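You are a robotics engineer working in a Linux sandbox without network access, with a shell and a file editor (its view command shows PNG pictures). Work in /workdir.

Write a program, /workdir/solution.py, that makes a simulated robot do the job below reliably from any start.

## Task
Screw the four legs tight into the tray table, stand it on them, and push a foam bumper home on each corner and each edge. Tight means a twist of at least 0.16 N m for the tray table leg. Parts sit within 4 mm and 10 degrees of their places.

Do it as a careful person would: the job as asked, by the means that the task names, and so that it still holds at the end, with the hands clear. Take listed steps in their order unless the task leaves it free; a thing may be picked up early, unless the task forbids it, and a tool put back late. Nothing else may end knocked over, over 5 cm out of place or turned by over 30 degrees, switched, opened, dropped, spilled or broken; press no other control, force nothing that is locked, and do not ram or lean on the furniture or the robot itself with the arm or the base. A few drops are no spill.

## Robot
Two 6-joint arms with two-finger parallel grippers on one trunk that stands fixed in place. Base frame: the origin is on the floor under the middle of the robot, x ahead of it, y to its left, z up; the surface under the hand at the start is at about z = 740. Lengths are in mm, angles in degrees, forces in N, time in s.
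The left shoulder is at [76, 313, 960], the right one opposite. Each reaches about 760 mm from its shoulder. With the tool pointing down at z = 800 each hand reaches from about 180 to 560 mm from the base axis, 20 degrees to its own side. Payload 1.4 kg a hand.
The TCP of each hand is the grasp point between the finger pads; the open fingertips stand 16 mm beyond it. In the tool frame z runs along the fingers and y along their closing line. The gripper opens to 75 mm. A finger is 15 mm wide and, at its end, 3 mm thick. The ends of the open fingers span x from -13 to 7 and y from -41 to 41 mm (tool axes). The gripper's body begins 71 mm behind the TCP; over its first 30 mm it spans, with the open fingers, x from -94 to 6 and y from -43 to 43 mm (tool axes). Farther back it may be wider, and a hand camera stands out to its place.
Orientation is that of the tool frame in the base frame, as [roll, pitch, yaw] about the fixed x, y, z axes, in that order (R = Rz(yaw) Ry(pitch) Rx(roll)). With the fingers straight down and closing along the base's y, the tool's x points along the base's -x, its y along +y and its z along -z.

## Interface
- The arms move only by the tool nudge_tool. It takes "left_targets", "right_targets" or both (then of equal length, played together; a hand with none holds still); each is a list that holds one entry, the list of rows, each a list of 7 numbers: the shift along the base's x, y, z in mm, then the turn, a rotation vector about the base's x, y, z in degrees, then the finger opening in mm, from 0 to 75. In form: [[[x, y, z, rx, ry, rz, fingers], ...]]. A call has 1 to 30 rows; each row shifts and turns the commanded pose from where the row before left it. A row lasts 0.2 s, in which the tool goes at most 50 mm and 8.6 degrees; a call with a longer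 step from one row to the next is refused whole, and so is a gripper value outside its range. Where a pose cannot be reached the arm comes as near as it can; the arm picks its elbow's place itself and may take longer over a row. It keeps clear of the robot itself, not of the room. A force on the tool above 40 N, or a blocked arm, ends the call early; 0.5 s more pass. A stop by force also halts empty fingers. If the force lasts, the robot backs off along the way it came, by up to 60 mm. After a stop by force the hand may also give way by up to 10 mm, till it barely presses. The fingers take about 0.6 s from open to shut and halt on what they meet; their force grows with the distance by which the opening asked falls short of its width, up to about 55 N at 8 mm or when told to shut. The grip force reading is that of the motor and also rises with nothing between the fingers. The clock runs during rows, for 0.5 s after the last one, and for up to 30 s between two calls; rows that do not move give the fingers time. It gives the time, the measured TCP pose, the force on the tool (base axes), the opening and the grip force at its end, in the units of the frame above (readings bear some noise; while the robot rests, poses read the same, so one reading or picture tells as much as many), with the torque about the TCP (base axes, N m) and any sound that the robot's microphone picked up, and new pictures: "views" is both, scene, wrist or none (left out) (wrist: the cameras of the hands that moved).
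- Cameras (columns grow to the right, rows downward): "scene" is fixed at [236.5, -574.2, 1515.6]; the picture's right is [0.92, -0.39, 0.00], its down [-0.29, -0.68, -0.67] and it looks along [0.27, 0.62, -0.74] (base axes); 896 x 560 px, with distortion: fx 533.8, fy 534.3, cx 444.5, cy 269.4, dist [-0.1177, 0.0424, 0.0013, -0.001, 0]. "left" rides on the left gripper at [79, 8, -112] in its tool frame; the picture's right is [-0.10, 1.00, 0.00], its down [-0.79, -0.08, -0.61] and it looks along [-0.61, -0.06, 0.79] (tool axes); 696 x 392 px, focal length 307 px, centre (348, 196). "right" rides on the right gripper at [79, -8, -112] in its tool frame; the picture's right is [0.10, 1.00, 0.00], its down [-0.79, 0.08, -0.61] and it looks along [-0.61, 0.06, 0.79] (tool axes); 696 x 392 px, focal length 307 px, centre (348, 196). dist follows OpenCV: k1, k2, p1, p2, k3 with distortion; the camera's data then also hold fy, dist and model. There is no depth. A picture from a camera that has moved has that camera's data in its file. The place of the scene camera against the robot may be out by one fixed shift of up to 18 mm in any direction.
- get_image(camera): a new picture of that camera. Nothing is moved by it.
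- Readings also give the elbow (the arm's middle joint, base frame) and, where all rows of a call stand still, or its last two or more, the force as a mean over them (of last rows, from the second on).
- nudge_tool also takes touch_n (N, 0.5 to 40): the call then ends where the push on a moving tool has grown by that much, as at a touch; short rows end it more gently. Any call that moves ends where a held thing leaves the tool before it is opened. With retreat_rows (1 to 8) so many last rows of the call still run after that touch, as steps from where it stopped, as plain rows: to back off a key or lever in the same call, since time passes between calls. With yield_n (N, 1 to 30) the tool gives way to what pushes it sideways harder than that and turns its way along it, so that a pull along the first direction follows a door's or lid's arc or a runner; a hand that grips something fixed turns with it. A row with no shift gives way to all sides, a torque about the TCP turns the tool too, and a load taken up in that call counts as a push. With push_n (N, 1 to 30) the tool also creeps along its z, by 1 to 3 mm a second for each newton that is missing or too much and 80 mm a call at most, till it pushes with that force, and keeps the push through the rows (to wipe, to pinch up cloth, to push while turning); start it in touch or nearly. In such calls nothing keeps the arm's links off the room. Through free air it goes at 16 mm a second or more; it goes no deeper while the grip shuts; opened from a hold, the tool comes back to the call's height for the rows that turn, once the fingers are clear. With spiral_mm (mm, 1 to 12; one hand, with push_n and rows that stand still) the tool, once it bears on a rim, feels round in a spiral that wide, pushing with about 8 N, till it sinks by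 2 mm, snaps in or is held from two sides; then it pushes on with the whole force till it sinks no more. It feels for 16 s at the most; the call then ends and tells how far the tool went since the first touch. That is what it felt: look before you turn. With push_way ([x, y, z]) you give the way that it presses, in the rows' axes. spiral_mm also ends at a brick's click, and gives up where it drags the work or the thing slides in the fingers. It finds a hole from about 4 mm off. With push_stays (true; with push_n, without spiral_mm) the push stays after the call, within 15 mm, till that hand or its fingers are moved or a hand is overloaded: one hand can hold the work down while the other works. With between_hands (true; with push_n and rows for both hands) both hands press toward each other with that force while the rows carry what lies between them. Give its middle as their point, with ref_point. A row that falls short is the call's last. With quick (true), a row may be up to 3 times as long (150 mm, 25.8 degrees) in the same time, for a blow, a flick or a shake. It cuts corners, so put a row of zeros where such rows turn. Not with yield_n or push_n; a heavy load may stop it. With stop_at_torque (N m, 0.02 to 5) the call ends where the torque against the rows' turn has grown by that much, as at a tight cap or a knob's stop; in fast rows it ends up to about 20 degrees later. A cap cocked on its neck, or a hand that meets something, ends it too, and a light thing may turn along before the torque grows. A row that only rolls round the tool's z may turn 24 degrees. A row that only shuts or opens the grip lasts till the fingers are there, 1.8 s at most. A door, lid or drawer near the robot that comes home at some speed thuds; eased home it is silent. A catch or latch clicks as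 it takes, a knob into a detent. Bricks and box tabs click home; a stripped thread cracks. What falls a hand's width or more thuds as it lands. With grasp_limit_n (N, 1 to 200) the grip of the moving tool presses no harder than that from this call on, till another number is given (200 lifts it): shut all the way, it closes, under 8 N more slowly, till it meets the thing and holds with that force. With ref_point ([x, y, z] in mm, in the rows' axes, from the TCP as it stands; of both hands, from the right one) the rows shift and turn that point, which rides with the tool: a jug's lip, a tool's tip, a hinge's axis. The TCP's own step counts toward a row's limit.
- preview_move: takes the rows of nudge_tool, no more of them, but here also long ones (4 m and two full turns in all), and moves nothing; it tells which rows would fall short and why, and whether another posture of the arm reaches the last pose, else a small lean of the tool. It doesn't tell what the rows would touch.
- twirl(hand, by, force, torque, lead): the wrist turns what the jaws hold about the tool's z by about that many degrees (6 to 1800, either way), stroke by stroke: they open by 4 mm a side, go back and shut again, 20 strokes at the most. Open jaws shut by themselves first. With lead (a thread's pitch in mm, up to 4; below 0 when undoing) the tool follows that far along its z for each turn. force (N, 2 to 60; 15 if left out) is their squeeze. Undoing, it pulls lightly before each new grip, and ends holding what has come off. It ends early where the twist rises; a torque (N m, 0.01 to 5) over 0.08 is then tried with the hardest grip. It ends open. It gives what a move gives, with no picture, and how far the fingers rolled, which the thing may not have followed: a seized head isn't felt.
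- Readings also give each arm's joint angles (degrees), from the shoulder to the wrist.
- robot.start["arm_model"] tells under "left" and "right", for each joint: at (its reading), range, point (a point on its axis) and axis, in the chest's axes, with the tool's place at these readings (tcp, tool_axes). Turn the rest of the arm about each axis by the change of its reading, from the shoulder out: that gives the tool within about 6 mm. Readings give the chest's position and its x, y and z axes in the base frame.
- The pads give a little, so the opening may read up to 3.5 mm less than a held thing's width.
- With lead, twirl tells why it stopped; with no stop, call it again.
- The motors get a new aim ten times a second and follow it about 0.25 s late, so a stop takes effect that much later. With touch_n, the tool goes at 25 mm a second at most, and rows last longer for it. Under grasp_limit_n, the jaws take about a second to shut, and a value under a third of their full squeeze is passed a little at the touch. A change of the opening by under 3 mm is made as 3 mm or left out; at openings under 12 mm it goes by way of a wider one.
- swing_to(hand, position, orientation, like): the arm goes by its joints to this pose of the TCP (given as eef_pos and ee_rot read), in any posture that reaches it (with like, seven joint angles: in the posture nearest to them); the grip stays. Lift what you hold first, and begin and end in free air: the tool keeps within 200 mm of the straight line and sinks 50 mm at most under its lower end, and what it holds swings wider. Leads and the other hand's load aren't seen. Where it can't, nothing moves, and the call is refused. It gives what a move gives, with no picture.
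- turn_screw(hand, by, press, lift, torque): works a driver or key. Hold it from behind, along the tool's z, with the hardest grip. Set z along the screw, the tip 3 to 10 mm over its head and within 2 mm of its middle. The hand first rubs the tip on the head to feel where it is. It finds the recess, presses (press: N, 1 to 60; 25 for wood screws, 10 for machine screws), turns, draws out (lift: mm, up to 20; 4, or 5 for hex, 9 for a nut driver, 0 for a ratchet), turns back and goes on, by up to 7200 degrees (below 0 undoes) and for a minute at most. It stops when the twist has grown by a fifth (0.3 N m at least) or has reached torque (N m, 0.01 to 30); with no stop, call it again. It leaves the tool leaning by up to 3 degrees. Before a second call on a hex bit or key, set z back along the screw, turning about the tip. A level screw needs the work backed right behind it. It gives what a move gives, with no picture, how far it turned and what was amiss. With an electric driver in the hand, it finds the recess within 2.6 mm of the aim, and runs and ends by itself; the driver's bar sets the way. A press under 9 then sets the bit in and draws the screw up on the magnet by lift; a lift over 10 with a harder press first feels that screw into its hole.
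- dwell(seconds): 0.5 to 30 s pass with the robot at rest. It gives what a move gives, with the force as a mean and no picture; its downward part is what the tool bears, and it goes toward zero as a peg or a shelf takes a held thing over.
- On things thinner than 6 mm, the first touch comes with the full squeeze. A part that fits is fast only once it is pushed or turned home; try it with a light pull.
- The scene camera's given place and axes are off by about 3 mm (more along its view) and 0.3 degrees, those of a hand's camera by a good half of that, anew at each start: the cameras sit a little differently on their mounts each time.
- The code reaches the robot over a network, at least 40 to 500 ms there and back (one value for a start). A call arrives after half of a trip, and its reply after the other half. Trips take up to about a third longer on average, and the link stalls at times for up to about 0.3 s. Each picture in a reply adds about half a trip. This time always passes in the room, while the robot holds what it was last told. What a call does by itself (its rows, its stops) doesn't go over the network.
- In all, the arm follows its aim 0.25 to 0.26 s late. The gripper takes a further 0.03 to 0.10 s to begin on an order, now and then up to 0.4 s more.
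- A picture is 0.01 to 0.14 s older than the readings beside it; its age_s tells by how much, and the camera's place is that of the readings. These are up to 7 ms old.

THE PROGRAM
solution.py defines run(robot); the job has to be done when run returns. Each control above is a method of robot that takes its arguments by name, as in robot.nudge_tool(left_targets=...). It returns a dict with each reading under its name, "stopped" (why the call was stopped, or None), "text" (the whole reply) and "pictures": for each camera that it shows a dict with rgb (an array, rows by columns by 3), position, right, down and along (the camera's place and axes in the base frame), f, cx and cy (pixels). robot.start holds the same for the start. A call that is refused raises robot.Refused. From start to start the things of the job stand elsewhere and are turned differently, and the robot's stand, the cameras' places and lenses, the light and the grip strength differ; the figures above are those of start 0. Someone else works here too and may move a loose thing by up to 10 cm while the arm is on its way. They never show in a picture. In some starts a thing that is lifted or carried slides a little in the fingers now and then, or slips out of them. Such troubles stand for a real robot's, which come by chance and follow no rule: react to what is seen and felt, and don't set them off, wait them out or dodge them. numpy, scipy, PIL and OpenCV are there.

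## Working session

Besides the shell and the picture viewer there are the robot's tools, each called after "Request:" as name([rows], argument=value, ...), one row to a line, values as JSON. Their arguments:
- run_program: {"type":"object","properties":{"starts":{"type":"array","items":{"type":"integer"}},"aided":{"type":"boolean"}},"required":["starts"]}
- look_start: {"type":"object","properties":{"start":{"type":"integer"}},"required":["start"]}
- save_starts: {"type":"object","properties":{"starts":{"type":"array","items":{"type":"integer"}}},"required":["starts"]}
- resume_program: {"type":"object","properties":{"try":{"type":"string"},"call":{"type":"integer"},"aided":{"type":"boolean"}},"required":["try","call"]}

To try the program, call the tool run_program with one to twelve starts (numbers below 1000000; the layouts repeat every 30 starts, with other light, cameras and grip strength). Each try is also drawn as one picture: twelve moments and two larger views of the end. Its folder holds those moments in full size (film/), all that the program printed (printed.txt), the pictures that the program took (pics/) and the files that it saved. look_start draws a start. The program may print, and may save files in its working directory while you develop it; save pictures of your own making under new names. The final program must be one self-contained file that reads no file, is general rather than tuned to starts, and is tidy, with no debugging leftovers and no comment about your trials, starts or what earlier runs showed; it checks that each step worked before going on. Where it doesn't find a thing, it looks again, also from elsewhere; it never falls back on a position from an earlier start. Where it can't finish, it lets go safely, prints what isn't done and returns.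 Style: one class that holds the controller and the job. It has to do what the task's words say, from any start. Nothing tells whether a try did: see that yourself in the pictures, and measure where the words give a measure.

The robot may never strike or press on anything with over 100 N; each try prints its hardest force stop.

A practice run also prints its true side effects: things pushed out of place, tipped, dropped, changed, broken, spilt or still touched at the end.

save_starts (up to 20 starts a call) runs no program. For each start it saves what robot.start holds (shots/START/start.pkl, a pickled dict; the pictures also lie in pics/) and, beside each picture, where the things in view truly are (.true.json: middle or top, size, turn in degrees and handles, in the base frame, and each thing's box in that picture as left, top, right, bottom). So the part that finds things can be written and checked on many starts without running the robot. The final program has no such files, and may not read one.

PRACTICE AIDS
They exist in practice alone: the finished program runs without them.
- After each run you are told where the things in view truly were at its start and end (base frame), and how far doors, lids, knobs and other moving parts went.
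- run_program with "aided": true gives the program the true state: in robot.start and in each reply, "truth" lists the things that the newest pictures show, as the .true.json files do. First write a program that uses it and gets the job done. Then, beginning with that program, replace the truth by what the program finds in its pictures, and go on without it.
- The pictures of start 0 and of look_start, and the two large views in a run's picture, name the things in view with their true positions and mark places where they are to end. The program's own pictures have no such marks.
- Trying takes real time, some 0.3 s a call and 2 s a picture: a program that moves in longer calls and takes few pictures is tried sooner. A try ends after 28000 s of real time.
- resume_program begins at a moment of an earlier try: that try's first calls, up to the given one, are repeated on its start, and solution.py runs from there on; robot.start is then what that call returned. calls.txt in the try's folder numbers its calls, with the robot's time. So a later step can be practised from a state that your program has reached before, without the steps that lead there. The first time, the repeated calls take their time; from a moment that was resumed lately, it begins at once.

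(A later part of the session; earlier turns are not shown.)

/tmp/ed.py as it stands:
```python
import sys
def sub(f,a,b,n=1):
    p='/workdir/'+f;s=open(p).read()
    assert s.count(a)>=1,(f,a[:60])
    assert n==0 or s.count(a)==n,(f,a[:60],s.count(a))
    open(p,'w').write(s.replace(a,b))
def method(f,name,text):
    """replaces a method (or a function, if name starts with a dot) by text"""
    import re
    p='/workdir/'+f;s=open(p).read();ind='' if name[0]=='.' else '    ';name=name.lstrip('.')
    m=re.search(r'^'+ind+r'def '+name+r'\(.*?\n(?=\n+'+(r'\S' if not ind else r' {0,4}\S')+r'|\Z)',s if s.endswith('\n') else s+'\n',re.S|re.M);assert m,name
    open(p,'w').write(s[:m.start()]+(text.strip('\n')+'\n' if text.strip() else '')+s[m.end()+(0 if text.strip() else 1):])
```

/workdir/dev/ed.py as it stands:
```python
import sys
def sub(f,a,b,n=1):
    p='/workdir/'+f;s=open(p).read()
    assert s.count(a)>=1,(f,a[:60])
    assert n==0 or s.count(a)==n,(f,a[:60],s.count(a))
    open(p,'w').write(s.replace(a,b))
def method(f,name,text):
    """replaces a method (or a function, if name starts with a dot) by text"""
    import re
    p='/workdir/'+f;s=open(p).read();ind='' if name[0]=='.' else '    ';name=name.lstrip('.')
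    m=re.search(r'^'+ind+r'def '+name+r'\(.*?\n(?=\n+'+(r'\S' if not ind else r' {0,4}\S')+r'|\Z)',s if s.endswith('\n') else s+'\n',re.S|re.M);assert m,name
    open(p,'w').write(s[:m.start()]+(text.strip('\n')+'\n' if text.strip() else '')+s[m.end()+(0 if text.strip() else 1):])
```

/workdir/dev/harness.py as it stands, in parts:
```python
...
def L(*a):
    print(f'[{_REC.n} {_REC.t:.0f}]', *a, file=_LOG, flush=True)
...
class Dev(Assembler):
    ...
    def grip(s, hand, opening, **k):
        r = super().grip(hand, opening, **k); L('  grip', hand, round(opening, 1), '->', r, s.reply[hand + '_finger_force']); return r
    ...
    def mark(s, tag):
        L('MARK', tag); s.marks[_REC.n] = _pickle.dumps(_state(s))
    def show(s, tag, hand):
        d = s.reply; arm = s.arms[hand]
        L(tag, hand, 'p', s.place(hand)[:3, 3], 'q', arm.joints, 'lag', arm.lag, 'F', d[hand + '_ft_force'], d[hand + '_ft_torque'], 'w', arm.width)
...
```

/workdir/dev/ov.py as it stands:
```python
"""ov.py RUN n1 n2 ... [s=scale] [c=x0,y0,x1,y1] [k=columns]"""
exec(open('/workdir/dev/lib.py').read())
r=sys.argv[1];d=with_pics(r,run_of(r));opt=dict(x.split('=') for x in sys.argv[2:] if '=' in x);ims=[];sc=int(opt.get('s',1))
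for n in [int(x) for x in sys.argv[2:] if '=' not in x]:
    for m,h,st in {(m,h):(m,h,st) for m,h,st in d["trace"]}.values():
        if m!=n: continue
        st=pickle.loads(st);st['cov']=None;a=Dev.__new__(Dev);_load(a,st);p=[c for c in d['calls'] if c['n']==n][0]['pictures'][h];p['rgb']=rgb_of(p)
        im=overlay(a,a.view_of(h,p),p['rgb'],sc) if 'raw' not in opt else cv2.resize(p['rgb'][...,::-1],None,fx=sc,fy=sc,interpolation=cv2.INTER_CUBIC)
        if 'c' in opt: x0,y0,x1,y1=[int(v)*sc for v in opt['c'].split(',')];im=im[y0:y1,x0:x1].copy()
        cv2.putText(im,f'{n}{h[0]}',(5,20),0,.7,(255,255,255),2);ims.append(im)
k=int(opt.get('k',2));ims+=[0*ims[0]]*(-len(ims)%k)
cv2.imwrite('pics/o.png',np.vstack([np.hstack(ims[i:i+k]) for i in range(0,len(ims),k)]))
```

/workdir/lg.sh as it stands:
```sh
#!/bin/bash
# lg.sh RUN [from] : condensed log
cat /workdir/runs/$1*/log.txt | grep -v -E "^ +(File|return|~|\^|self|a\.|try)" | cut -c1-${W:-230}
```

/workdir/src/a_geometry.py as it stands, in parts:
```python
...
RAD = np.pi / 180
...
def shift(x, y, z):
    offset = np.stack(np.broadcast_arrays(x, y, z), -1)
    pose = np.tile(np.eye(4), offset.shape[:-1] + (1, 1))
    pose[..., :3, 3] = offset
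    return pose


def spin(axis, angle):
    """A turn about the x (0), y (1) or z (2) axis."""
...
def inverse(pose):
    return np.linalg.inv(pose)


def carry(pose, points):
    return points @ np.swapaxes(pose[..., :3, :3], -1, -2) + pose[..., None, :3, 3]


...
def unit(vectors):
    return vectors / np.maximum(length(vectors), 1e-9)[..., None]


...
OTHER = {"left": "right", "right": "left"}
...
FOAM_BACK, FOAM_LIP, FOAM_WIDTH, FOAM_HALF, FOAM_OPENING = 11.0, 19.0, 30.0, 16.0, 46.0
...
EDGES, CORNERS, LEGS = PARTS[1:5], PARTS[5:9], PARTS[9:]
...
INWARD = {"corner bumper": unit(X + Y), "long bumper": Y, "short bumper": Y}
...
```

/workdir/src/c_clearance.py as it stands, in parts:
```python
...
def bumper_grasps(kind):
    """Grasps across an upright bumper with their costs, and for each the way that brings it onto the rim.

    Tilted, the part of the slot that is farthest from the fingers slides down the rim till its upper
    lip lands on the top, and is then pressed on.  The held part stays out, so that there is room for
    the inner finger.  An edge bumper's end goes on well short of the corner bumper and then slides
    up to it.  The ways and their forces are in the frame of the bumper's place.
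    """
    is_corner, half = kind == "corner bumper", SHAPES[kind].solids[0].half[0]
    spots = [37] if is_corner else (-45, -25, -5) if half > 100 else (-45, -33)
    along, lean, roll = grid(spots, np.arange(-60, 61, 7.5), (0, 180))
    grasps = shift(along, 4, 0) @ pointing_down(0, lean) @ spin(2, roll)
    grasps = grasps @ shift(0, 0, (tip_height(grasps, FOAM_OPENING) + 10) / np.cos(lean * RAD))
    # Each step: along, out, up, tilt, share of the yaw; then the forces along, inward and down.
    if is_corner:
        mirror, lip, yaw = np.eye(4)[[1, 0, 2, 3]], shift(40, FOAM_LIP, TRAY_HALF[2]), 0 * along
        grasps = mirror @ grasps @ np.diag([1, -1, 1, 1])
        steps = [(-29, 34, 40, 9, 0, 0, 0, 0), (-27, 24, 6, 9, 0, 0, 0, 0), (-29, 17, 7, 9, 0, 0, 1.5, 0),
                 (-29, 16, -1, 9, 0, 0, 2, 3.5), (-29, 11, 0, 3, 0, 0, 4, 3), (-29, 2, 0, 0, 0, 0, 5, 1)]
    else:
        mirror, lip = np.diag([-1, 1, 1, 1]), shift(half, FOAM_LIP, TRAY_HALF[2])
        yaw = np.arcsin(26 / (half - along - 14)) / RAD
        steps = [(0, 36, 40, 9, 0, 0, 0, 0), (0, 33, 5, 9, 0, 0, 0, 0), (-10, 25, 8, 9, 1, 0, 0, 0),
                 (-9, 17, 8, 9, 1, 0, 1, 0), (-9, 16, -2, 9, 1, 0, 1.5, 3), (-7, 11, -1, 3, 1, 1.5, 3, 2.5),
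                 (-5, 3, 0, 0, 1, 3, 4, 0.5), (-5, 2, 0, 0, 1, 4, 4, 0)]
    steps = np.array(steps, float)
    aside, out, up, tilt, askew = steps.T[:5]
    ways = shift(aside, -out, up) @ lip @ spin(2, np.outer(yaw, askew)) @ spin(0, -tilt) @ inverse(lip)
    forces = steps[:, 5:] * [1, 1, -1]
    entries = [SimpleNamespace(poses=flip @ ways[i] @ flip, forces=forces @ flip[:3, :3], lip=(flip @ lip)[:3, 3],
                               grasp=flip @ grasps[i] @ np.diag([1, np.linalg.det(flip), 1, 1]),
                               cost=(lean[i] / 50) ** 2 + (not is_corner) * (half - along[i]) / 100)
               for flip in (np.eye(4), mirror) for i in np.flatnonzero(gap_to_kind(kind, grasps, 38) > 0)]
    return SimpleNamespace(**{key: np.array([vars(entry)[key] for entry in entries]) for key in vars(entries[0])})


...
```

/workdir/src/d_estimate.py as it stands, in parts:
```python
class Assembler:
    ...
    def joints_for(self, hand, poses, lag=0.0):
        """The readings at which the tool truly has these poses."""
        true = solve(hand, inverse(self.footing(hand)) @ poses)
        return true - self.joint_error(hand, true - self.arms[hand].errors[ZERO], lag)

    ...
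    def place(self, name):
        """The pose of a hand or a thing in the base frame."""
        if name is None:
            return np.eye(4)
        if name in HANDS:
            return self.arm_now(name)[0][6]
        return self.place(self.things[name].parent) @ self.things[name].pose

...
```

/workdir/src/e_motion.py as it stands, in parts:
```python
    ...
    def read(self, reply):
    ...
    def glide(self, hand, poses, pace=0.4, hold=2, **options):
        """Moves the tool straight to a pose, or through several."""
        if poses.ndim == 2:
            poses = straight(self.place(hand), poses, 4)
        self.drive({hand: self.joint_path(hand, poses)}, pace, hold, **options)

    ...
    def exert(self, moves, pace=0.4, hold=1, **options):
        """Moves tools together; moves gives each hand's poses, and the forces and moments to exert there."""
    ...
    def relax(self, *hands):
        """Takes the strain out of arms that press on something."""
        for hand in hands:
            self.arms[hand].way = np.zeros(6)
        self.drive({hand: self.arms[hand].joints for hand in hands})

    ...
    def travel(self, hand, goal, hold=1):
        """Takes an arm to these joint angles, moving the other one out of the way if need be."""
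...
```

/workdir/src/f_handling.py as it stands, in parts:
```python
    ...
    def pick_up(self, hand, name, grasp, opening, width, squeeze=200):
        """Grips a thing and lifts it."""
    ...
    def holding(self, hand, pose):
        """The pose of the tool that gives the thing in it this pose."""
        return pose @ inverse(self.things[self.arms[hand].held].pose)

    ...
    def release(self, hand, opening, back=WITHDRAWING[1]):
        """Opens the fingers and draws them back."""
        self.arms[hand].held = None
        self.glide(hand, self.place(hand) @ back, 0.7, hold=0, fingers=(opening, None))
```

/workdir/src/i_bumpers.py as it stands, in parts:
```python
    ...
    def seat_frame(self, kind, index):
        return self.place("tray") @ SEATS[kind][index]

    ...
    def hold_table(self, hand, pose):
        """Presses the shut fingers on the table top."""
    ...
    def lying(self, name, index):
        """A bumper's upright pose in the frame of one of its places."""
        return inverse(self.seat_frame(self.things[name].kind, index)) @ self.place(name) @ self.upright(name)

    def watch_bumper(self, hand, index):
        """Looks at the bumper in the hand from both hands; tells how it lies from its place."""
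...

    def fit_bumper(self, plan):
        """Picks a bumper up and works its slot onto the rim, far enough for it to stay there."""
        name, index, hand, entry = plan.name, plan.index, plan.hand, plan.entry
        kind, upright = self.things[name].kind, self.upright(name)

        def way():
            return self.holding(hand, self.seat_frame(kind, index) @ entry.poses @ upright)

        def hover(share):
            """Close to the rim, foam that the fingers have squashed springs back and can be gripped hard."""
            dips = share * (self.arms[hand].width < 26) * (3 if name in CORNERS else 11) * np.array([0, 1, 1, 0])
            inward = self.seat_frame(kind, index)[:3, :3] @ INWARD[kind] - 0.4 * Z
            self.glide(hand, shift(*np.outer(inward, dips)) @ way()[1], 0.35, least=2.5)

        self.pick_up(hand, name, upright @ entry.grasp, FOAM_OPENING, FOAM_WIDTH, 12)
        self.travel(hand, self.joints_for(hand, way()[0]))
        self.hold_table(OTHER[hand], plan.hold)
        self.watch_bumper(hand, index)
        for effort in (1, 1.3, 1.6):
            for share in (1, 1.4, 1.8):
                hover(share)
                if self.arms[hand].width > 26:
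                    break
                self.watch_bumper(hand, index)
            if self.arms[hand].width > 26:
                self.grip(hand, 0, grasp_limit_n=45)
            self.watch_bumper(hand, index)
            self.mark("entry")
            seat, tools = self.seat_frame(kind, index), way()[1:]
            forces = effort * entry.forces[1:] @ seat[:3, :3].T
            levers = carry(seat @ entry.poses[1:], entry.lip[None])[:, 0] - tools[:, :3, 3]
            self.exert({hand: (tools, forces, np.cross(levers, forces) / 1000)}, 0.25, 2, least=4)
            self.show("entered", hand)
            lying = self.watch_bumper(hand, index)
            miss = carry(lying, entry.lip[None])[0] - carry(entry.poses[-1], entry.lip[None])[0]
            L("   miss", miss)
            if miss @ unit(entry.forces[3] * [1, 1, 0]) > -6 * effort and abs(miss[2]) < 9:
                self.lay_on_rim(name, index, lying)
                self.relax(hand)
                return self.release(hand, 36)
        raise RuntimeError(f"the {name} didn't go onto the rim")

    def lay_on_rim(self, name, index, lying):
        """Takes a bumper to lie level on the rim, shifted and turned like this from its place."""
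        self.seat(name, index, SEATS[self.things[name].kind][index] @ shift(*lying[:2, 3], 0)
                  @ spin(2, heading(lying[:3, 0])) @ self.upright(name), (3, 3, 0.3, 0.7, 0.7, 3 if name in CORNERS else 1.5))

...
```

```bash
cd /workdir; ./lg.sh 049 | grep -v " look " | cut -c1-220
```

```text
[387 0] MARK step
[387 0]   fitting 0 [500.9  -6. ] long bumper 1 right 3.8 at [21.1  4.   6.7] [ 0.5  0.  -0.9] q [ 30.  58.  39.  60. -20. -39.] hold [377. -11. 901.]
[387 0] MARK fit_bumper 
[387 0] MARK pick_up right long bumper 1 12
[391 1224]   grip right 0 -> 24.5 4.4
[398 1248]    off [ -8.3 -37.4  33.3  -9.7   0.9  -0.8] ('true', array([ -8.5, -39.2,  33. ]), -2, 82, [386.0, -12.0], -91.0) 20.9
[400 1254]   grip right 0 -> 29.2 42.7
[401 1255]    off [  0.3 -33.6  11.1 -10.    0.6   0.1] ('true', array([ -0.5, -34. ,  10. ]), 0, 83, [387.0, -12.0], -91.0) 29.2
[401 1255] MARK entry
[403 1267] entered right p [534.1  14.6 890.4] q [ 29.3  64.6  26.3  67.  -22.1 -38.9] lag [-0.2 -2.2  2.6  7.   2.1  3.1] F [7.2, 4.5, -0.8] [0.01, -0.08, 0.46] w 29.2
[404 1268]    off [ -3.9 -31.9  -1.6  -3.8   0.4 -11.7] ('true', array([ -3.4, -30. ,  -1. ]), -13, 92, [387.0, -12.0], -91.0) 29.2
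[404 1268]    miss [-2.6 -6.9 -2.8]
[406 1275]   grip right 0 -> 29.2 41.8
[407 1276]    off [ -4.  -28.8   4.   -7.3   0.1  -1. ] ('true', array([ -2.7, -27.1,   4. ]), -2, 88, [387.0, -12.0], -91.0) 29.2
[407 1276] MARK entry
[409 1289] entered right p [536.8  15.8 891.7] q [ 28.9  68.8  17.7  71.8 -23.4 -38.9] lag [-0.4  0.6 -1.7 15.1  1.8  4.4] F [4.0, 6.0, -5.5] [0.18, -0.63, 0.53] w 29.2
[410 1290]    off [ -4.1 -32.4  -1.   -4.4  -0.  -11.1] ('true', array([ -4.4, -30. ,   0. ]), -12, 93, [387.0, -12.0], -91.0) 29.2
[410 1290]    miss [-3.3 -8.6 -3.4]
[412 1297]   grip right 0 -> 29.2 42.8
[413 1298]    off [ -5.2 -26.1  -2.6  -3.4  -0.   -2.4] ('true', array([ -2.9, -23.1,  -1. ]), -4, 91, [387.0, -12.0], -91.0) 29.2
[413 1298] MARK entry
[416 1314] entered right p [527.2 -10.2 895. ] q [ 28.3  69.1  15.   78.5 -20.1 -36.1] lag [ 0.3  0.2  1.   9.  -0.5  2.8] F [5.1, 2.1, 0.7] [0.06, -0.07, 0.15] w 29.2
[417 1315]    off [-33.3 -20.6   7.2   0.7   5.  -16.6] ('true', array([-29.7, -20.4,  16. ]), -14, 96, [386.0, -12.0], -91.0) 29.2
[417 1315]    miss [-27.1  12.7  17.1]
[417 1315] FAILED fit_bumper the long bumper 1 didn't go onto the rim
[417 1315] Traceback (most recent call last):
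    _main(a)
    raise RuntimeError(f"the {name} didn't go onto the rim")
RuntimeError: the long bumper 1 didn't go onto the rim

[417 1315] MARK end
```

```bash
cd /workdir; python3 - <<'EOF'
exec(open('/workdir/dev/ed.py').read())
s=open('src/c_clearance.py').read()
a=s.index("        steps = [(0, 36, 40, 9, 0, 0, 0, 0)"); b=s.index("    forces = steps[:, 5:]")
s=s[:a]+"""        steps = [(0, 36, 40, 9, 0, 0, 0, 0), (0, 33, 5, 9, 0, 0, 0, 0), (-2, 25, 8, 9, 1, 0, 0, 0),
                 (-1, 17, 8, 9, 1, 0, 1, 0), (0, 16, -2, 9, 1, 0, 1.5, 3), (0, 11, -1, 3, 1, 0, 2.5, 2.5),
                 (1, 2, 0, 0, 1, 0, 3.5, 0.5), (4, 2, 0, 0, 1, 6, 2.5, 0)]
    steps = np.array(steps, float)
    aside, out, up, tilt, askew = steps.T[:5]
    turns = np.outer(yaw, askew)
    ways = (shift(aside - FOAM_WIDTH * np.sin(turns * RAD), -out, up) @ lip @ spin(2, turns) @ spin(0, -tilt)
            @ inverse(lip))
"""+s[b:]
s=s.replace("An edge bumper's end goes on well short of the corner bumper and then slides\n    up to it.  The ways","An edge bumper's end goes on just short of the corner bumper and then slides\n    up to it.  The ways")
open('src/c_clearance.py','w').write(s)
method('src/i_bumpers.py','fit_bumper','''    def fit_bumper(self, plan):
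        """Picks a bumper up and works its slot onto the rim, far enough for it to stay there."""
        name, index, hand, entry = plan.name, plan.index, plan.hand, plan.entry
        kind, upright, inward = self.things[name].kind, self.upright(name), unit(entry.forces[3] * [1, 1, 0])

        def way():
            return self.holding(hand, self.seat_frame(kind, index) @ entry.poses @ upright)

        def hover():
            """Close to the rim, foam that the fingers have squashed springs back and can be gripped hard."""
            toward = self.seat_frame(kind, index)[:3, :3] @ INWARD[kind] - 0.4 * Z
            for share in (1, 1.4, 1.8):
                dip = share * (self.arms[hand].width < 26) * (3 if name in CORNERS else 11)
                self.glide(hand, shift(*np.outer(toward, [0, dip, dip, 0])) @ way()[1], 0.35, least=2.5)
                if self.arms[hand].width > 26:
                    self.grip(hand, 0, grasp_limit_n=45)
                    return self.watch_bumper(hand, index)
                self.watch_bumper(hand, index)

        def enter(steps, effort):
            """Goes through these steps of the entry; tells by how much the slot falls short."""
            seat, tools = self.seat_frame(kind, index), way()[steps]
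            forces = effort * entry.forces[steps] @ seat[:3, :3].T
            levers = carry(seat @ entry.poses[steps], entry.lip[None])[:, 0] - tools[:, :3, 3]
            self.exert({hand: (tools, forces, np.cross(levers, forces) / 1000)}, 0.25, 2, least=4)
            self.show("entered", hand)
            miss = carry(np.array([entry.poses[-1], self.watch_bumper(hand, index)]), entry.lip[None])[:, 0]
            L("   miss", miss[1] - miss[0])
            return (miss[0] - miss[1]) @ inward if abs(miss[0, 2] - miss[1, 2]) < 9 else np.inf

        self.pick_up(hand, name, upright @ entry.grasp, FOAM_OPENING, FOAM_WIDTH, 12)
        self.travel(hand, self.joints_for(hand, way()[0]))
        self.hold_table(OTHER[hand], plan.hold)
        self.watch_bumper(hand, index)
        for _ in range(3):
            hover()
            self.mark("entry")
            short = enter(slice(1, None), 1)
            if 5 < short < 13:
                short = enter([5 if name in CORNERS else 6], 1.8)
            if short < 10:
                self.lay_on_rim(name, index, self.lying(name, index))
                self.relax(hand)
                return self.release(hand, 36)
            self.glide(hand, shift(*-22 * self.seat_frame(kind, index)[:3, :3] @ inward) @ self.place(hand))
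        raise RuntimeError(f"the {name} didn't go onto the rim")
''')
EOF
python3 dev/sim.py m_b5 048_start22:413 2>&1 | tail -3 | cut -c1-200; python3 build.py m_b5 042_start22 387
```

```text
RuntimeError: no bumper can be brought to its place

== 048_start22:413 calls 61 pics 19 t 144 cpu 6
2602 lines
```

Request:
resume_program(try="042_start22", call=387, aided=true)

```text
start 22: the program ran to its end; ended at 1366 s after 52 calls; force stops 1, the hardest at 48 N; side effects: tray top is still touched; picture: runs/050_start22/film.png
truly, at the start (base frame, mm): tray table top middle [360.0, 10.0, 760.0], turned -90.0 degrees; tray table leg middle [498.0, 287.0, 761.0], turned 95.0 degrees; tray table leg middle [468.0, 377.0, 761.0], turned -96.0 degrees; tray table leg middle [446.0, 215.0, 811.0], turned 16.0 degrees; tray table leg middle [507.0, 191.0, 762.0], turned -177.0 degrees; corner bumper middle [321.0, 244.0, 762.0], turned 45.0 degrees; corner bumper middle [321.0, 344.0, 762.0], turned 45.0 degrees; corner bumper middle [231.0, 244.0, 762.0], turned 45.0 degrees; corner bumper middle [231.0, 344.0, 762.0], turned 45.0 degrees; long edge bumper middle [360.0, -211.0, 762.0], turned 0.0 degrees; short edge bumper middle [280.0, -336.0, 762.0], turned 0.0 degrees; long edge bumper middle [360.0, -273.0, 762.0], turned 0.0 degrees; short edge bumper middle [440.0, -336.0, 762.0], turned 0.0 degrees; work board middle [360.0, 10.0, 743.0], turned -90.0 degrees; tray table leaflet middle [710.0, 101.0, 873.0], turned -87.0 degrees
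truly, at the end (base frame, mm): tray table top middle [385.0, -12.0, 876.0], turned -92.0 degrees; tray table leg middle [456.0, 102.0, 811.0], turned -75.0 degrees; tray table leg middle [322.0, 107.0, 811.0], turned 104.0 degrees; tray table leg middle [313.0, -127.0, 811.0], turned -55.0 degrees; corner bumper middle [492.0, 135.0, 884.0], turned 133.0 degrees; corner bumper middle [278.0, -160.0, 884.0], turned -47.0 degrees; corner bumper middle [480.0, -167.0, 884.0], turned 43.0 degrees; corner bumper middle [289.0, 143.0, 884.0], turned -137.0 degrees; long edge bumper middle [360.0, -210.0, 762.0], turned 0.0 degrees; long edge bumper middle [495.0, -17.0, 884.0], turned 88.0 degrees; short edge bumper middle [381.0, -198.0, 883.0], turned -25.0 degrees; work board middle [360.0, 11.0, 743.0], turned -90.0 degrees; tray table leaflet middle [710.0, 101.0, 873.0], turned -87.0 degrees
^^^^^^^^^^^^^^^^^^^^^^^^^^^^^^^^^^^^^^^^^^^^^^^^^^^^^^^^^^^^^^^^^^^^^^^^^^^^
  File "solution.py", line 1590, in look_at
    self.travel(hand, options[hand][0], hold=2)
    ~~~~~~~~~~~^^^^^^^^^^^^^^^^^^^^^^^^^^^^^^^^
  File "solution.py", line 1491, in travel
    self.drive({hand: path}, 1.0 if self.arms[hand].held else 1.4, hold)
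    ~~~~~~~~~~^^^^^^^^^^^^^^^^^^^^^^^^^^^^^^^^^^^^^^^^^^^^^^^^^^^^^^^^^^
  File "solution.py", line 1312, in drive
    raise RuntimeError(f"a move was stopped: {stopped}")
RuntimeError: a move was stopped: stopped in row 4 (right hand): the force on the tool passed its limit at 48 N (the readings are from after the stop); the commanded pose is now the measured one

calls 439 time 1365.6 cpu 9 wall 220
```

```bash
cd /workdir; ./lg.sh 050 | grep -v " look " | cut -c1-220
```

```text
[387 0] MARK step
[387 0]   fitting 0 [500.9  -6. ] long bumper 1 right 3.8 at [21.1  4.   6.7] [ 0.5  0.  -0.9] q [ 30.  57.  40.  59. -20. -40.] hold [377. -11. 901.]
[387 0] MARK fit_bumper 
[387 0] MARK pick_up right long bumper 1 12
[391 1224]   grip right 0 -> 23.0 5.7
[397 1247]    off [ -5.6 -39.6  41.2  -9.9   0.1  -0.8] ('true', array([ -6.4, -41.1,  41. ]), -1, 81, [386.0, -12.0], -91.0) 20.2
[399 1254]   grip right 0 -> 29.2 42.4
[400 1255]    off [  0.3 -33.9  11.1 -10.1   0.8   0.5] ('true', array([  0.5, -34. ,  11. ]), 0, 82, [387.0, -12.0], -91.0) 29.2
[400 1255] MARK entry
[402 1266] entered right p [529.5  14.  890.4] q [ 29.7  60.4  34.3  62.8 -21.2 -39.1] lag [-1.8 -1.   0.3  7.5  3.8  0.2] F [-1.8, 4.0, -4.7] [0.34, -0.19, 0.06] w 29.2
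[403 1267]    off [ -3.1 -26.3  -0.1  -3.9   0.2 -11.6] ('true', array([ -3.4, -26. ,   0. ]), -12, 92, [387.0, -12.0], -91.0) 29.2
[403 1267]    miss [ 0.8 -1.7 -1.8]
[405 1271] MARK step
[405 1271] MARK push_home long bumper 1
[405 1271]   pushing long bumper 1 0 right 2.8 at [-37.7 -22.   -6.3] [ 0.4 -0.1 -0.9] slant 0.0 q [ 21.  55.  49.  58. -18.  26.] hold [375. -16. 904.]
[408 1279]    rim [1.5, 1.5, 1.0] [ -6.1 -23.2   0.6  -0.2   0.6 -12.1] ('true', array([ -3.4, -26. ,  -1. ]), -12, 92, [387.0, -12.0], -91.0)
[410 1284]   settle right 1.28 calls 1
[411 1290] SOUND heard: snap
[411 1290] pushed [-14.4   0.2  -0.  -18.    0.3  -0. ] right p [525.2 -53.7 877.7] q [ 20.1  55.1  48.5  58.4 -17.7  25. ] lag [ 0.1 -1.6 -1.1 -0.7  0.2  0.3] F [0.4, 0.2, -1.2] [0.01, 0.08, 0.03] w 0.0
[414 1296] MARK step
[414 1296]   fitting 1 [269.6  -8.9] None
[414 1296]   plan long bumper 2 None
[414 1296]   fitting 0 [387.  154.4] None
[414 1296]   fitting 1 [ 382.2 -175.5] short bumper 1 right 2.4 at [33.   4.   5.6] [-0.  0. -1.] q [11. 28. 88. 61.  2. 34.] hold [359.  51. 904.]
[414 1296] MARK fit_bumper 
[414 1296] MARK pick_up right short bumper 1 12
[419 1312]   grip right 0 -> 22.7 5.9
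[426 1332]    off [ -3.1 -37.8  46.6  -9.9   0.4  -0.7] ('true', array([ -3.5, -41.1,  45. ]), -1, 80, [386.0, -12.0], -91.0) 19.8
[428 1337]   grip right 0 -> 29.2 42.7
[429 1338]    off [ -1.2 -33.9   7.6 -10.8   0.2   0.4] ('true', array([ -1.6, -36.1,   5. ]), 0, 81, [386.0, -12.0], -91.0) 29.2
[429 1338] MARK entry
[431 1350] entered right p [ 416.  -199.6  888.2] q [11.4 27.3 91.  58.3  0.  34.5] lag [ 0.9 -0.8  1.3  8.8 -4.8 -1.8] F [7.7, -0.6, 0.4] [-0.28, -0.33, -0.23] w 29.2
[432 1351]    off [ -2.8 -19.4   1.5  -0.6   0.7 -19.5] ('true', array([  4.1, -20.7,  -1. ]), -19, 92, [383.0, -13.0], -92.0) 29.2
[432 1351]    miss [1.7 2.5 1.9]
[434 1356] MARK step
[434 1356] MARK find tray
[437 1362]     cand tray 0.63 -616 [519.2 108.7 756.2] [-0.  0.  1.] [-0. -1.  0.] 735/0.12 187/0.04
[437 1362]     cand tray 0.63 -553 [508.7 113.2 755.5] [ 0. -0.  1.] [-0.1  1.   0. ] 504/0.00 246/0.07
[437 1362]     cand tray 0.66 -112 [731.1  85.5 754.5] [0. 0. 1.] [ 0.4  0.9 -0. ] 221/0.48 114/0.00
[437 1362]   search tray False
[438 1364] STOPPED stopped in row 4 (right hand): the force on the tool passed its limit at 48 N (the readings are from after the stop); the commanded pose is now the measured one
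[439 1366] FAILED find a move was stopped: stopped in row 4 (right hand): the force on the tool passed its limit at 48 N (the readings are from after the stop); the commanded pose is now the measured one
[439 1366] Traceback (most recent call last):
    _main(a)
    raise RuntimeError(f"a move was stopped: {stopped}")
RuntimeError: a move was stopped: stopped in row 4 (right hand): the force on the tool passed its limit at 48 N (the readings are from after the stop); the commanded pose is now the measured one

[439 1366] MARK end
```

```bash
cd /workdir; ./lg.sh 050 | sed -n '/^\[411/,/^\[434/p' | grep look | cut -c1-260; python3 dev/ov.py 050_start22 413 416 417 418 426 2>&1 | tail -3
```

```text
[413 1293]   look right innov 4.1 0.76 co3:98/0.90/0.52
[417 1307]   look right innov 1.9 0.14 le1:142/0.36/0.23
[426 1332]   look right innov 0.5 0.12 bod:558/0.46/0.27 sh1:452/0.84/0.82 sh1(array([-0.5,  1.6,  1.8]), -2.0, 80)
[426 1332]   look left innov 1.0 0.41 bod:649/0.00/0.01 lo2:326/0.00/0.02! sh1:157/0.98/0.91 sh2:80/0.00/0.10 sh1(array([-2.7,  1.7,  1.7]), -2.0, 80)
[429 1338]   look right innov 0.1 0.06 bod:553/0.51/0.30 sh1:444/1.00/1.00 sh1(array([-2.7,  0.4,  2.6]), -1.0, 81)
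[429 1338]   look left innov 0.0 0.0 bod:661/0.00/0.01 sh1:276/0.33/0.26 sh2:85/0.00/0.10! sh1(array([-2.7,  0.4,  2.6]), -1.0, 81)
[432 1351]   look right innov 0.9 0.22 bod:643/0.54/0.17 sh1:444/0.64/0.60 sh1(array([-3.4,  0.7,  3.1]), -21.0, 92)
[432 1351]   look left innov 0.0 0.0 bod:678/0.00/0.01 sh1:306/0.34/0.11 sh1(array([-3.4,  0.7,  3.1]), -21.0, 92)
```

View /workdir/pics/o.png

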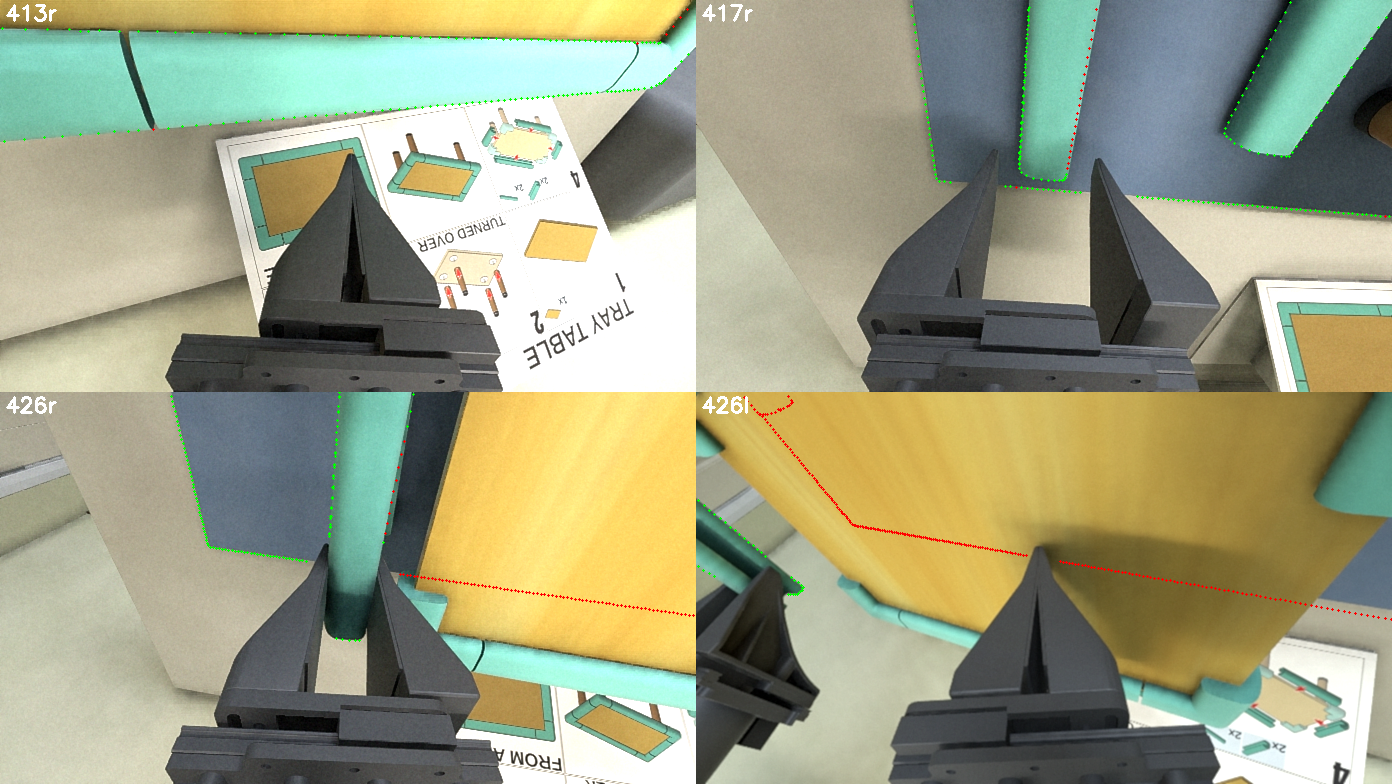

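```bash
cd /workdir; cat src/h_turn.py; cat dev/m_t1.py dev/m_t2.py dev/m_legs.py
```

```text
    # ---------------------------------------------------------------------- turning the table over

    def across(self):
        """The tray's pose, turned by half a turn if need be so that its x axis points to the left."""
        return self.place("tray") @ spin(2, 0 if self.place("tray")[1, 0] > 0 else 180)

    def holders(self):
        return [hand for hand in HANDS if self.arms[hand].held]

    def carry_table(self, motions, shares):
        """The hands that hold the table take it through these motions, bearing these shares of its weight."""
        hands = self.holders()
        weights = np.multiply.outer(shares, Z) * TABLE_WEIGHT / len(hands)
        middle = np.mean([self.place(hand)[:3, 3] for hand in hands], 0)
        levers = motions[:, :3, :3] @ (carry(self.place("tray"), TABLE_CENTRE)[0] - middle)
        self.exert({hand: (motions @ self.place(hand), weights, np.cross(levers, weights) / 1000)
                    for hand in hands}, 0.4, 2, at_once=True)
        for hand in hands:
            self.show("carry", hand)
            L("   miss", self.arms[hand].aim - self.arms[hand].joints, self.arms[hand].load, self.truth_near(middle, "top"))

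    def watch_table(self, spread, frame=None):
        """Looks at the table, which is being held and may have moved by this much."""
        self.loosen("tray", spread, frame)
        if min(self.arms[hand].width for hand in self.holders()) < 4:
            raise RuntimeError("the table slipped out of the fingers")
        supports = [self.absorb(view) for view in self.pictures(*self.holders())]
        L("   table", self.place("tray")[:3, 3], np.arccos(self.place("tray")[2, 2]) / RAD, self.errs(["tray"]), self.lowest("tray"))
        return any(self.is_seen("tray", support) for support in supports)

    def plan_tipping(self):
        """The hands lift the table by its far legs and turn with it, then let the legs pivot in the pads."""
        table, board = self.across(), self.place("board")
        outward, best = -table[:3, 1], None
        legs = [max(LEGS, key=lambda name: self.place(name)[:3, 3] @ (outward + SIDE[hand] * table[:3, 0]))
                for hand in HANDS]
        for rigid, spare in zip(*grid((65, 55), (10, 35, 60))):
            angles = np.r_[0, np.linspace(0, rigid, 6), np.linspace(rigid, ON_EDGE, 6), ON_EDGE]
            poses = rolling(table, -angles)
            feet = carry(inverse(board) @ poses[-1], block((-117, 117), [81], [137]))[:, 0].min()
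            slide = (spare - BOARD_HALF[0] - feet) * np.minimum(angles / rigid, 1)
            lifts = np.r_[0, 0, 8, 16, 16, 16, 16, np.zeros(7)]
            motions = shift(*np.outer(outward, slide) + np.outer(Z, lifts)) @ poses @ inverse(table)
            first, last = grid(np.arange(-20, 41, 5), np.arange(0, 61, 5))
            leans = first[:, None] + np.minimum(angles, rigid)
            leans += (last - leans[:, -1])[:, None] * np.maximum(angles - rigid, 0) / (ON_EDGE - rigid)
            ways = {}
            for hand, name in zip(HANDS, legs):
                hinges = (motions @ self.place(name) @ shift(0, 0, LEG_HALF - 45))[:, :3, 3]
                ways[hand] = shift(*hinges.T) @ pointing_down(heading(outward), leans)
                ways[hand][:, [0, -1]] = ways[hand][:, [0, -1]] @ WITHDRAWING[1]
            costs = (first - last + 60) / 60 + (65 - rigid) / 20 + 8 / spare
            plan = self.plan_both_hands(legs, ways, dict.fromkeys(HANDS, costs), motions, LEG_OPENING)
            if plan and (best is None or plan.cost < best.cost):
                best = plan
        return best

    def tilt(self):
        return np.arccos(np.clip(self.place("tray")[2, 2], -1, 1)) / RAD

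    def tip_onto_edge(self, plan):
        """Tips the table toward the robot till it rests on a long edge and two feet."""
        self.take_table(plan, 29, 200)
        self.attach("tray", "left")
        self.carry_table(plan.motions[1:7], [0.5, 1, 1, 1, 1, 1])
        self.watch_table((3, 1, 3, 1, 4, 1), self.place("left"))
        self.carry_table(shift(0, 0, [-3 - self.lowest("tray")[1]]), [0])
        self.attach("tray", None)
        self.send({hand: self.finger_row(hand, 0) for hand in HANDS}, grasp_limit_n=16)
        for share in (0.45, 0.65, 1, 1):
            self.touches_ground("tray")
            table, tilt = self.across(), self.tilt()
            shares = np.linspace(0, share, 5)[1:]
            poses = rolling(table, -shares * (ON_EDGE - tilt))
            along, edge = table[:3, 0], carry(table, TABLE_SECTION)[3]
            weight = np.cross(carry(poses, TABLE_CENTRE)[:, 0] - edge, Z) @ along * TABLE_WEIGHT / 2
            moves = {}
            for hand in HANDS:
                now = self.place(hand)
                hinges = carry(poses @ inverse(table), now[None, :3, 3])[:, 0]
                turn = difference(plan.ways[hand][-2], now)[3:] @ along * np.r_[0, 0, 0, along]
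                radial = np.cross(np.cross(along, hinges - edge), along)
                forces = (np.cross(along, radial) * ((weight - PIVOT_FRICTION) / length(radial) ** 2)[:, None]
                          - 2 * unit(radial))
                tools = np.array([moved(shift(*hinge - now[:3, 3]) @ now, turn * part)
                                  for hinge, part in zip(hinges, shares)])
                moves[hand] = tools, forces, along * PIVOT_FRICTION / 1000
            self.exert(moves, 0.3, 2)
            for hand in HANDS:
                self.show("tip", hand)
                L("   miss", difference(moves[hand][0][-1], self.place(hand)), self.truth_near(edge, "top"))
            self.things["tray"].pose = poses[-1] @ inverse(table) @ self.place("tray")
            is_seen = self.watch_table((2, 4, 2, 4, 0.5, 1), poses[-1] @ shift(0, 115, 0))
            if is_seen and self.tilt() > ON_EDGE - 3:
                break
        self.relax(*HANDS)
        for hand in HANDS:
            self.release(hand, LEG_OPENING + 10)
        self.loosen("tray", (3, 3, 0, 0, 0, 1))
        self.confirm("tray")

    def plan_standing(self):
        """One hand pinches the slab's top edge, carries the table to its place and rolls it onto its feet."""
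        table, board = self.across(), self.place("board")
        table = table @ spin(2, 0 if table[2, 1] < 0 else 180)
        angles = np.r_[np.full(4, self.tilt()), 115, 125, 135, 145, 152, 160, 180, 180]
        shares, lifts = np.r_[0, 0, 0, 0.25, 0.5, 0.75, 0.95, np.ones(5)], np.r_[0, 0, 40, 45, 45, 35, 15, np.zeros(5)]
        poses = shift(0, 0, lifts) @ rolling(table, self.tilt() - angles)
        spot, angle, roll = grid((-25, 0, 25), np.arange(-50, 51, 10), (90, -90))
        pinches = shift(spot, 14 - TRAY_HALF[1], 0) @ spin(2, angle - 90) @ spin(1, -90) @ spin(2, roll)
        x, y, turn = grid(board[0, 3] + np.arange(-75, 76, 25), board[1, 3] + np.arange(-90, 91, 30),
                          np.arange(-90, 91, 15))
        wishes = np.hypot(x - 400, y) / 100 + np.abs(turn) / 90
        parts, best = self.table_parts(), None
        spheres = self.spheres_of(parts)[::2]
        for count, i in enumerate(np.argsort(wishes)):
            if best and wishes[i] + 2 > best.cost:
                break
            turned = poses.copy()
            turned[:, :3, :3] = (spin(2, turn[i] * shares) @ poses)[:, :3, :3]
            path = carry(spin(2, turn[i]), poses[:, :3, 3] - poses[-1, :3, 3])[:, :2] + [x[i], y[i]]
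            turned[:, :2, 3] = poses[0, :2, 3] + np.outer(shares, path[7] - poses[0, :2, 3])
            turned[7:, :2, 3] = path[7:]
            motions = turned @ inverse(table)
            feet = carry(inverse(board) @ turned[-1], STUDS)[:, :2]
            if ((np.abs(feet) > BOARD_HALF - 25).any()
                    or self.clearance(placed_spheres(motions[2:], spheres), parts, floor=False).min() < 8):
                continue
            ways = motions @ (table @ pinches)[:, None]
            ways[:, -2:, :3, :3] = ways[:, -3:-2, :3, :3]
            ways[:, [0, -1]] = ways[:, [0, -1]] @ WITHDRAWING[1]
            for hand in HANDS:
                costs = self.feasible(hand, ways, wishes[i] + np.abs(spot) / 25 + (angle / 50) ** 2,
                                      GRASP_OPENING, parts, 3, 10, (parts, motions))
                if costs.min() < (best.cost if best else np.inf):
                    best = SimpleNamespace(hand=hand, way=ways[np.argmin(costs)], poses=motions @ self.place("tray"),
                                           cost=costs.min())
        return best

    def tip_onto_feet(self, plan):
        hand = plan.hand
        self.reach(hand, "tray", inverse(plan.poses[0]) @ plan.way[1], GRASP_OPENING)
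        self.clasp(hand, "tray", 12)
        self.attach("tray", hand)
        self.watch_table((2, 0.5, 2, 1, 2, 1), self.place(hand))
        self.carry_table(plan.poses[1:10] @ inverse(self.place("tray")), [0.5, 1, 1, 1, 1, 0.9, 0.4, 0.2, 0.25])
        self.watch_table((2, 0.5, 2, 1, 2, 1), self.place(hand))
        self.attach("tray", None)
        self.touches_ground("tray")
        table = self.place("tray")
        table = table @ spin(2, 0 if table[2, 1] < 0 else 180)
        motions = rolling(table, (self.tilt() - 180) * np.linspace(0.25, 1, 4)) @ inverse(table)
        tools = np.tile(self.place(hand), (4, 1, 1))
        tools[:, :3, 3] = (motions @ tools)[:, :3, 3] + np.outer([1, 0.6, 0.2, 0], 8 * Z)
        self.exert({hand: (tools, np.outer([1, 1, 1, 0], 3 * Z))}, 0.3, 2, fingers=(38, None))
        self.things["tray"].pose = motions[-1] @ self.place("tray")
        self.loosen("tray", (5, 5, 3, 2, 2, 3))
        self.stands_upright("tray")
        self.release(hand, GRASP_OPENING + 5)
        self.confirm("tray")
def main(a):
    p=a.plan_tipping()
    if p is None: raise SystemExit('no plan')
    L('plan',p.cost,[(np.arcsin(p.ways[h][[1,6,-1],0,2])/RAD).round() for h in HANDS],(p.motions[-1]@a.place('tray'))[:3,3])
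    a.tip_onto_edge(p)
def main(a):
    p=a.plan_standing()
    if p is None: raise SystemExit('no plan')
    L('plan',p.hand,p.cost,(inverse(a.place('tray'))@p.way[1])[:3,2:].T,p.poses[-1][:3,3],heading(p.poses[-1][:3,0]))
    L(a.joints_for(p.hand,p.way))
    a.tip_onto_feet(p)
def main(a):
    if not a.things: a.survey(); a.mark('surveyed')
    for i in range(22):
        if a.done>=set(LEGS): break
        a.next_leg_step()
    L('tray',a.place('tray')[:3,3],heading(a.place('tray')[:3,0]),a.done)
```

```bash
cd /workdir; cat dev/sim.py dev/simx.py; cat build.py; sed -n '/^def seeds/,$p' src/b_pictures.py
```

```text
"""sim.py MAIN state...   (state: start number of /tmp/sv, or run:call) kinematic dry run without pictures"""
exec(open('/workdir/dev/lib.py').read())
VERB='-v' in sys.argv
import collections
class Fake:
    class Refused(Exception): pass
    def __init__(s,a): s.a=a
    def __getattr__(s,name):
        def call(**k):
            _REC.n+=1;_REC.t+=.6;d=collections.defaultdict(lambda:[0,0,0]);d['stopped']=None;d['text']=''
            if _REC.n>3000: raise SystemExit('too many calls')
            for h in HANDS:
                arm=s.a.arms[h];d[h+'_joint angles']=to_readings(h,arm.aim);d[h+'_grip_width']=max(arm.opening,s.a.fake_width.get(h,0) if arm.opening<1 else 0)
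                for r in k.get(h+'_targets',[[]])[0]: assert max(length(np.array(r[:3]))/50,length(np.array(r[3:6]))/8.6)<=(3 if k.get('quick') else 1),r
            _REC.t+=.2*max(len(k.get(h+'_targets',[[]])[0]) for h in HANDS)
            return d
        return call
class Sim(Dev):
    def look(s,hand):
        s.pics+=1;_REC.n+=1;_REC.t+=1.1
        return {n:SimpleNamespace(pixels=300,share=1,worst=1) for n in s.things}
    def pictures(s,*hands):
        s.pics+=len(hands);_REC.n+=1;_REC.t+=1.1;return list(hands)
    def absorb(s,view): return {n:SimpleNamespace(pixels=300,share=1,worst=1) for n in s.things}
    def survey(s): pass
    def clasp(s,hand,name,width,*a,**k):
        s.fake_width[hand]=width-1;return super().clasp(hand,name,width,*a,**k)
    def learn_friction(s,*a): pass
def sim_state(x):
    a=Sim.__new__(Sim);a.views=[];a.trace=[];a.marks={}
    if ':' in x: r,n=x.split(':');_load(a,pickle.loads(run_of(r)['marks'][int(n)]))
    else: _load(a,pickle.load(open(f'/workdir/dev/sv/sv{x}.pkl','rb')))
    a.robot=Fake(a);a.pics=0;a.fake_width={h:x.width for h,x in a.arms.items() if x.held}
    for arm in a.arms.values(): arm.size=(392,696);arm.focal=307;arm.centre=np.array([347.5,195.5])
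    return a
_REC=SimpleNamespace(n=0,t=0,truth=None)
if os.path.exists('/workdir/dev/simx.py'): exec(open('/workdir/dev/simx.py').read())
if __name__=='__main__' and sys.argv[0].endswith('sim.py'):
    exec(open(f'/workdir/dev/{sys.argv[1]}.py').read())
    for x in [x for x in sys.argv[2:] if x!='-v']:
        a=sim_state(x);_REC.n=_REC.t=0;t=time.time()
        try: main(a)
        except BaseException: print(_tb.format_exc()[-900:])
        print('==',x,'calls',_REC.n,'pics',a.pics,'t',round(_REC.t),'cpu',round(time.time()-t),flush=True)
def _tw(s,hand): return 0.4*(s.things[s.arms[hand].held].turned>1440)
Sim.twist_felt=_tw
def _wr(s,hand,name,guesses):
    t=s.things[name];up=s.upright(name)
    if len(guesses)!=3: s.seat(name,t.seat,SEATS[t.kind][t.seat]@up)
    s.look(hand);return True
Sim.watch_rim=_wr
def _ex(s,moves,*a,**k):
    if k.get('may_stop'): s.snaps+=1
    return Dev.exert(s,moves,*a,**k)
Sim.exert=_ex
"""build.py [final | MAIN [run call]]"""
import sys,glob,pickle,zlib,base64
src=''.join(open(f).read() for f in sorted(glob.glob('/workdir/src/[a-y]_*.py')))
if sys.argv[1]=='final': src+=open('/workdir/src/z_run.py').read()
else:
    src+=open('/workdir/dev/harness.py').read()+open(f'/workdir/dev/{sys.argv[1]}.py').read()
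    if len(sys.argv)>2:
        n=int(sys.argv[3]);m=pickle.load(open(f'/workdir/runs/{sys.argv[2]}/trace.pkl','rb'))['marks'][n]
        src+=f'\nRESUME=({n},{base64.b64encode(zlib.compress(m))!r})\n'
compile(src,'solution.py','exec');open('/workdir/solution.py','w').write(src);print(len(src.split('\n')),'lines')
def seeds(views, kind, height):
    """Spots over the desk where the views show a kind's main colour."""
    if kind.spacing > 24:
        spots = np.stack(grid(np.arange(280, 1000, 20), np.arange(-300, 400, 20)), -1)
        return np.c_[spots, np.full(len(spots), height)]
    cells = [np.zeros((0, 2))]
    for view in views:
        solid_colour = ndimage.binary_erosion(view.colours == kind.colours[0], iterations=2)
        pixels = np.argwhere(solid_colour[::3, ::3])[:, ::-1] * 3.0
        directions, origin = rays(view, view.camera, pixels), view.camera[:3, 3]
        directions = directions[directions[:, 2] < -0.1]
        spots = (origin + directions * (height - origin[2]) / directions[:, 2:])[:, :2]
        cells.append(np.round(spots[(np.abs(spots - [560, 50]) < [440, 720]).all(1)] / kind.spacing))
    spots = np.unique(np.concatenate(cells), axis=0) * kind.spacing
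    return np.c_[spots, np.full(len(spots), height)]


def match(views, kind, poses, strictness=1.0, every=1):
    """For each pose, how much the views speak for a thing of this kind there, and how much shows."""
    points, expected = carry(poses, kind.probes[:len(kind.probes) // every]), kind.probe_colours
    table = np.where(WORTH < 0, WORTH * strictness, WORTH).astype(np.float32)
    worth = count = 0
    for view in views:
        local = carry(inverse(view.camera), points.reshape(-1, 3)).reshape(points.shape).astype(np.float32)
        pixels = view.focal * local[..., :2] / np.maximum(local[..., 2:], 1) + view.centre.astype(np.float32)
        seen = colours_at(view, pixels)
        seen[(sample(view.depths, pixels / 4 - 0.375, smooth=False) < local[..., 2] - 8)
             | (local[..., 2] < 20)] = HIDDEN
        worth = worth + table[expected[:seen.shape[-1]], seen].mean(-1)
        count = count + (seen != HIDDEN).mean(-1)
    return worth, count


def distinct(poses, scores, count, apart, is_round):
    """The indices of the best poses, with those left out that lie near a better one."""
    marks = np.concatenate([poses[:, :3, 3], 40 * poses[:, :3, 2 if is_round else 1]], -1)
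    chosen, scores = [], scores.copy()
    while len(chosen) < count and np.isfinite(scores.max()):
        chosen.append(np.argmax(scores))
        scores[np.abs(marks - marks[chosen[-1]]).max(1) < apart] = -np.inf
    return chosen


def best_matches(views, kind, starts, spread, random):
    """Refines the most promising of the starting poses; gives a few of them with their scores."""
    def merit(poses, strictness, every=1):
        worth, shown = match(views, kind, poses, strictness, every)
        return worth / (shown + (1.5 if kind.spacing < 20 else 20))

    poses, is_round = starts, kind is SHAPES["leg"]
    scores = np.concatenate([merit(part, 0.4, 2) for part in np.array_split(starts, len(starts) // 3000 + 1)])
    for share, keep, count, strictness in ((1, 60, 30, 0.5), (1, 30, 50, 0.8), (0.7, 16, 70, 1),
                                           (0.5, 8, 90, 1), (0.3, 6, 90, 1), (0.15, 4, 90, 1)):
        tries = np.repeat(poses[distinct(poses, scores, keep, 1.5 * kind.spacing, is_round), None], count, 1)
        steps = random.normal(size=tries.shape[:2] + (6,)) * spread * share
        steps[:, 0] = 0
        turns = Rotation.from_rotvec(steps[..., 3:].reshape(-1, 3), degrees=True).as_matrix()
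        tries[..., :3, :3] = turns.reshape(-1, count, 3, 3) @ tries[..., :3, :3]
        tries[..., :3, 3] += steps[..., :3]
        scores = merit(tries, strictness)
        poses, scores = tries[np.arange(len(tries)), scores.argmax(1)], scores.max(1)
    chosen = distinct(poses, scores, 3, kind.spacing, is_round)
    poses = poses[[i for i in chosen if scores[i] > 0.7 * scores.max()]]
    worth, shown = match(views, kind, poses)
    return poses, worth / (shown + 0.4)


def slot_contrast(views, pose, half):
    """How much darker the middle of an edge bumper's slot side is than its lips."""
    contrasts = []
    for view in views:
        x = np.linspace(-0.85, 0.85, 15) * half
        points = carry(pose, block(x, [FOAM_LIP - 2], (-11, 0, 11))).reshape(-1, 3, 3)
        pixels, sight = project(view, view.camera, points), view.camera[:3, 3] - points[:, 1]
        hidden = sample(view.depths, (pixels - 1.5) / 4, smooth=False) < (
            (points - view.camera[:3, 3]) @ view.camera[:3, 2] - 12)
        seen = ((unit(sight) @ pose[:3, 1] > 0.45) & ~hidden[:, 1]
                & (colours_at(view, pixels) == FOAM)[:, 1:].any(1) & (colours_at(view, pixels) != HIDDEN).all(1))
        light = np.log(sample(view.light, pixels[seen]) + 4)
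        contrasts += list(light[:, ::2].mean(1) - light[:, 1])
    return np.median(contrasts) if len(contrasts) > 5 else 0.25


def slot_turned_right(views, pose, half):
    """An edge bumper's outline hardly tells where its slot is, but the shadow in the slot does."""
    middle = shift(0, (FOAM_LIP - FOAM_BACK) / 2, 0)
    poses = pose @ middle @ spin(0, [0, 180, 90, 270]) @ inverse(middle)
    return max(poses, key=lambda turned: slot_contrast(views, turned, half) - 0.1 * abs(turned[2, 1]))
```

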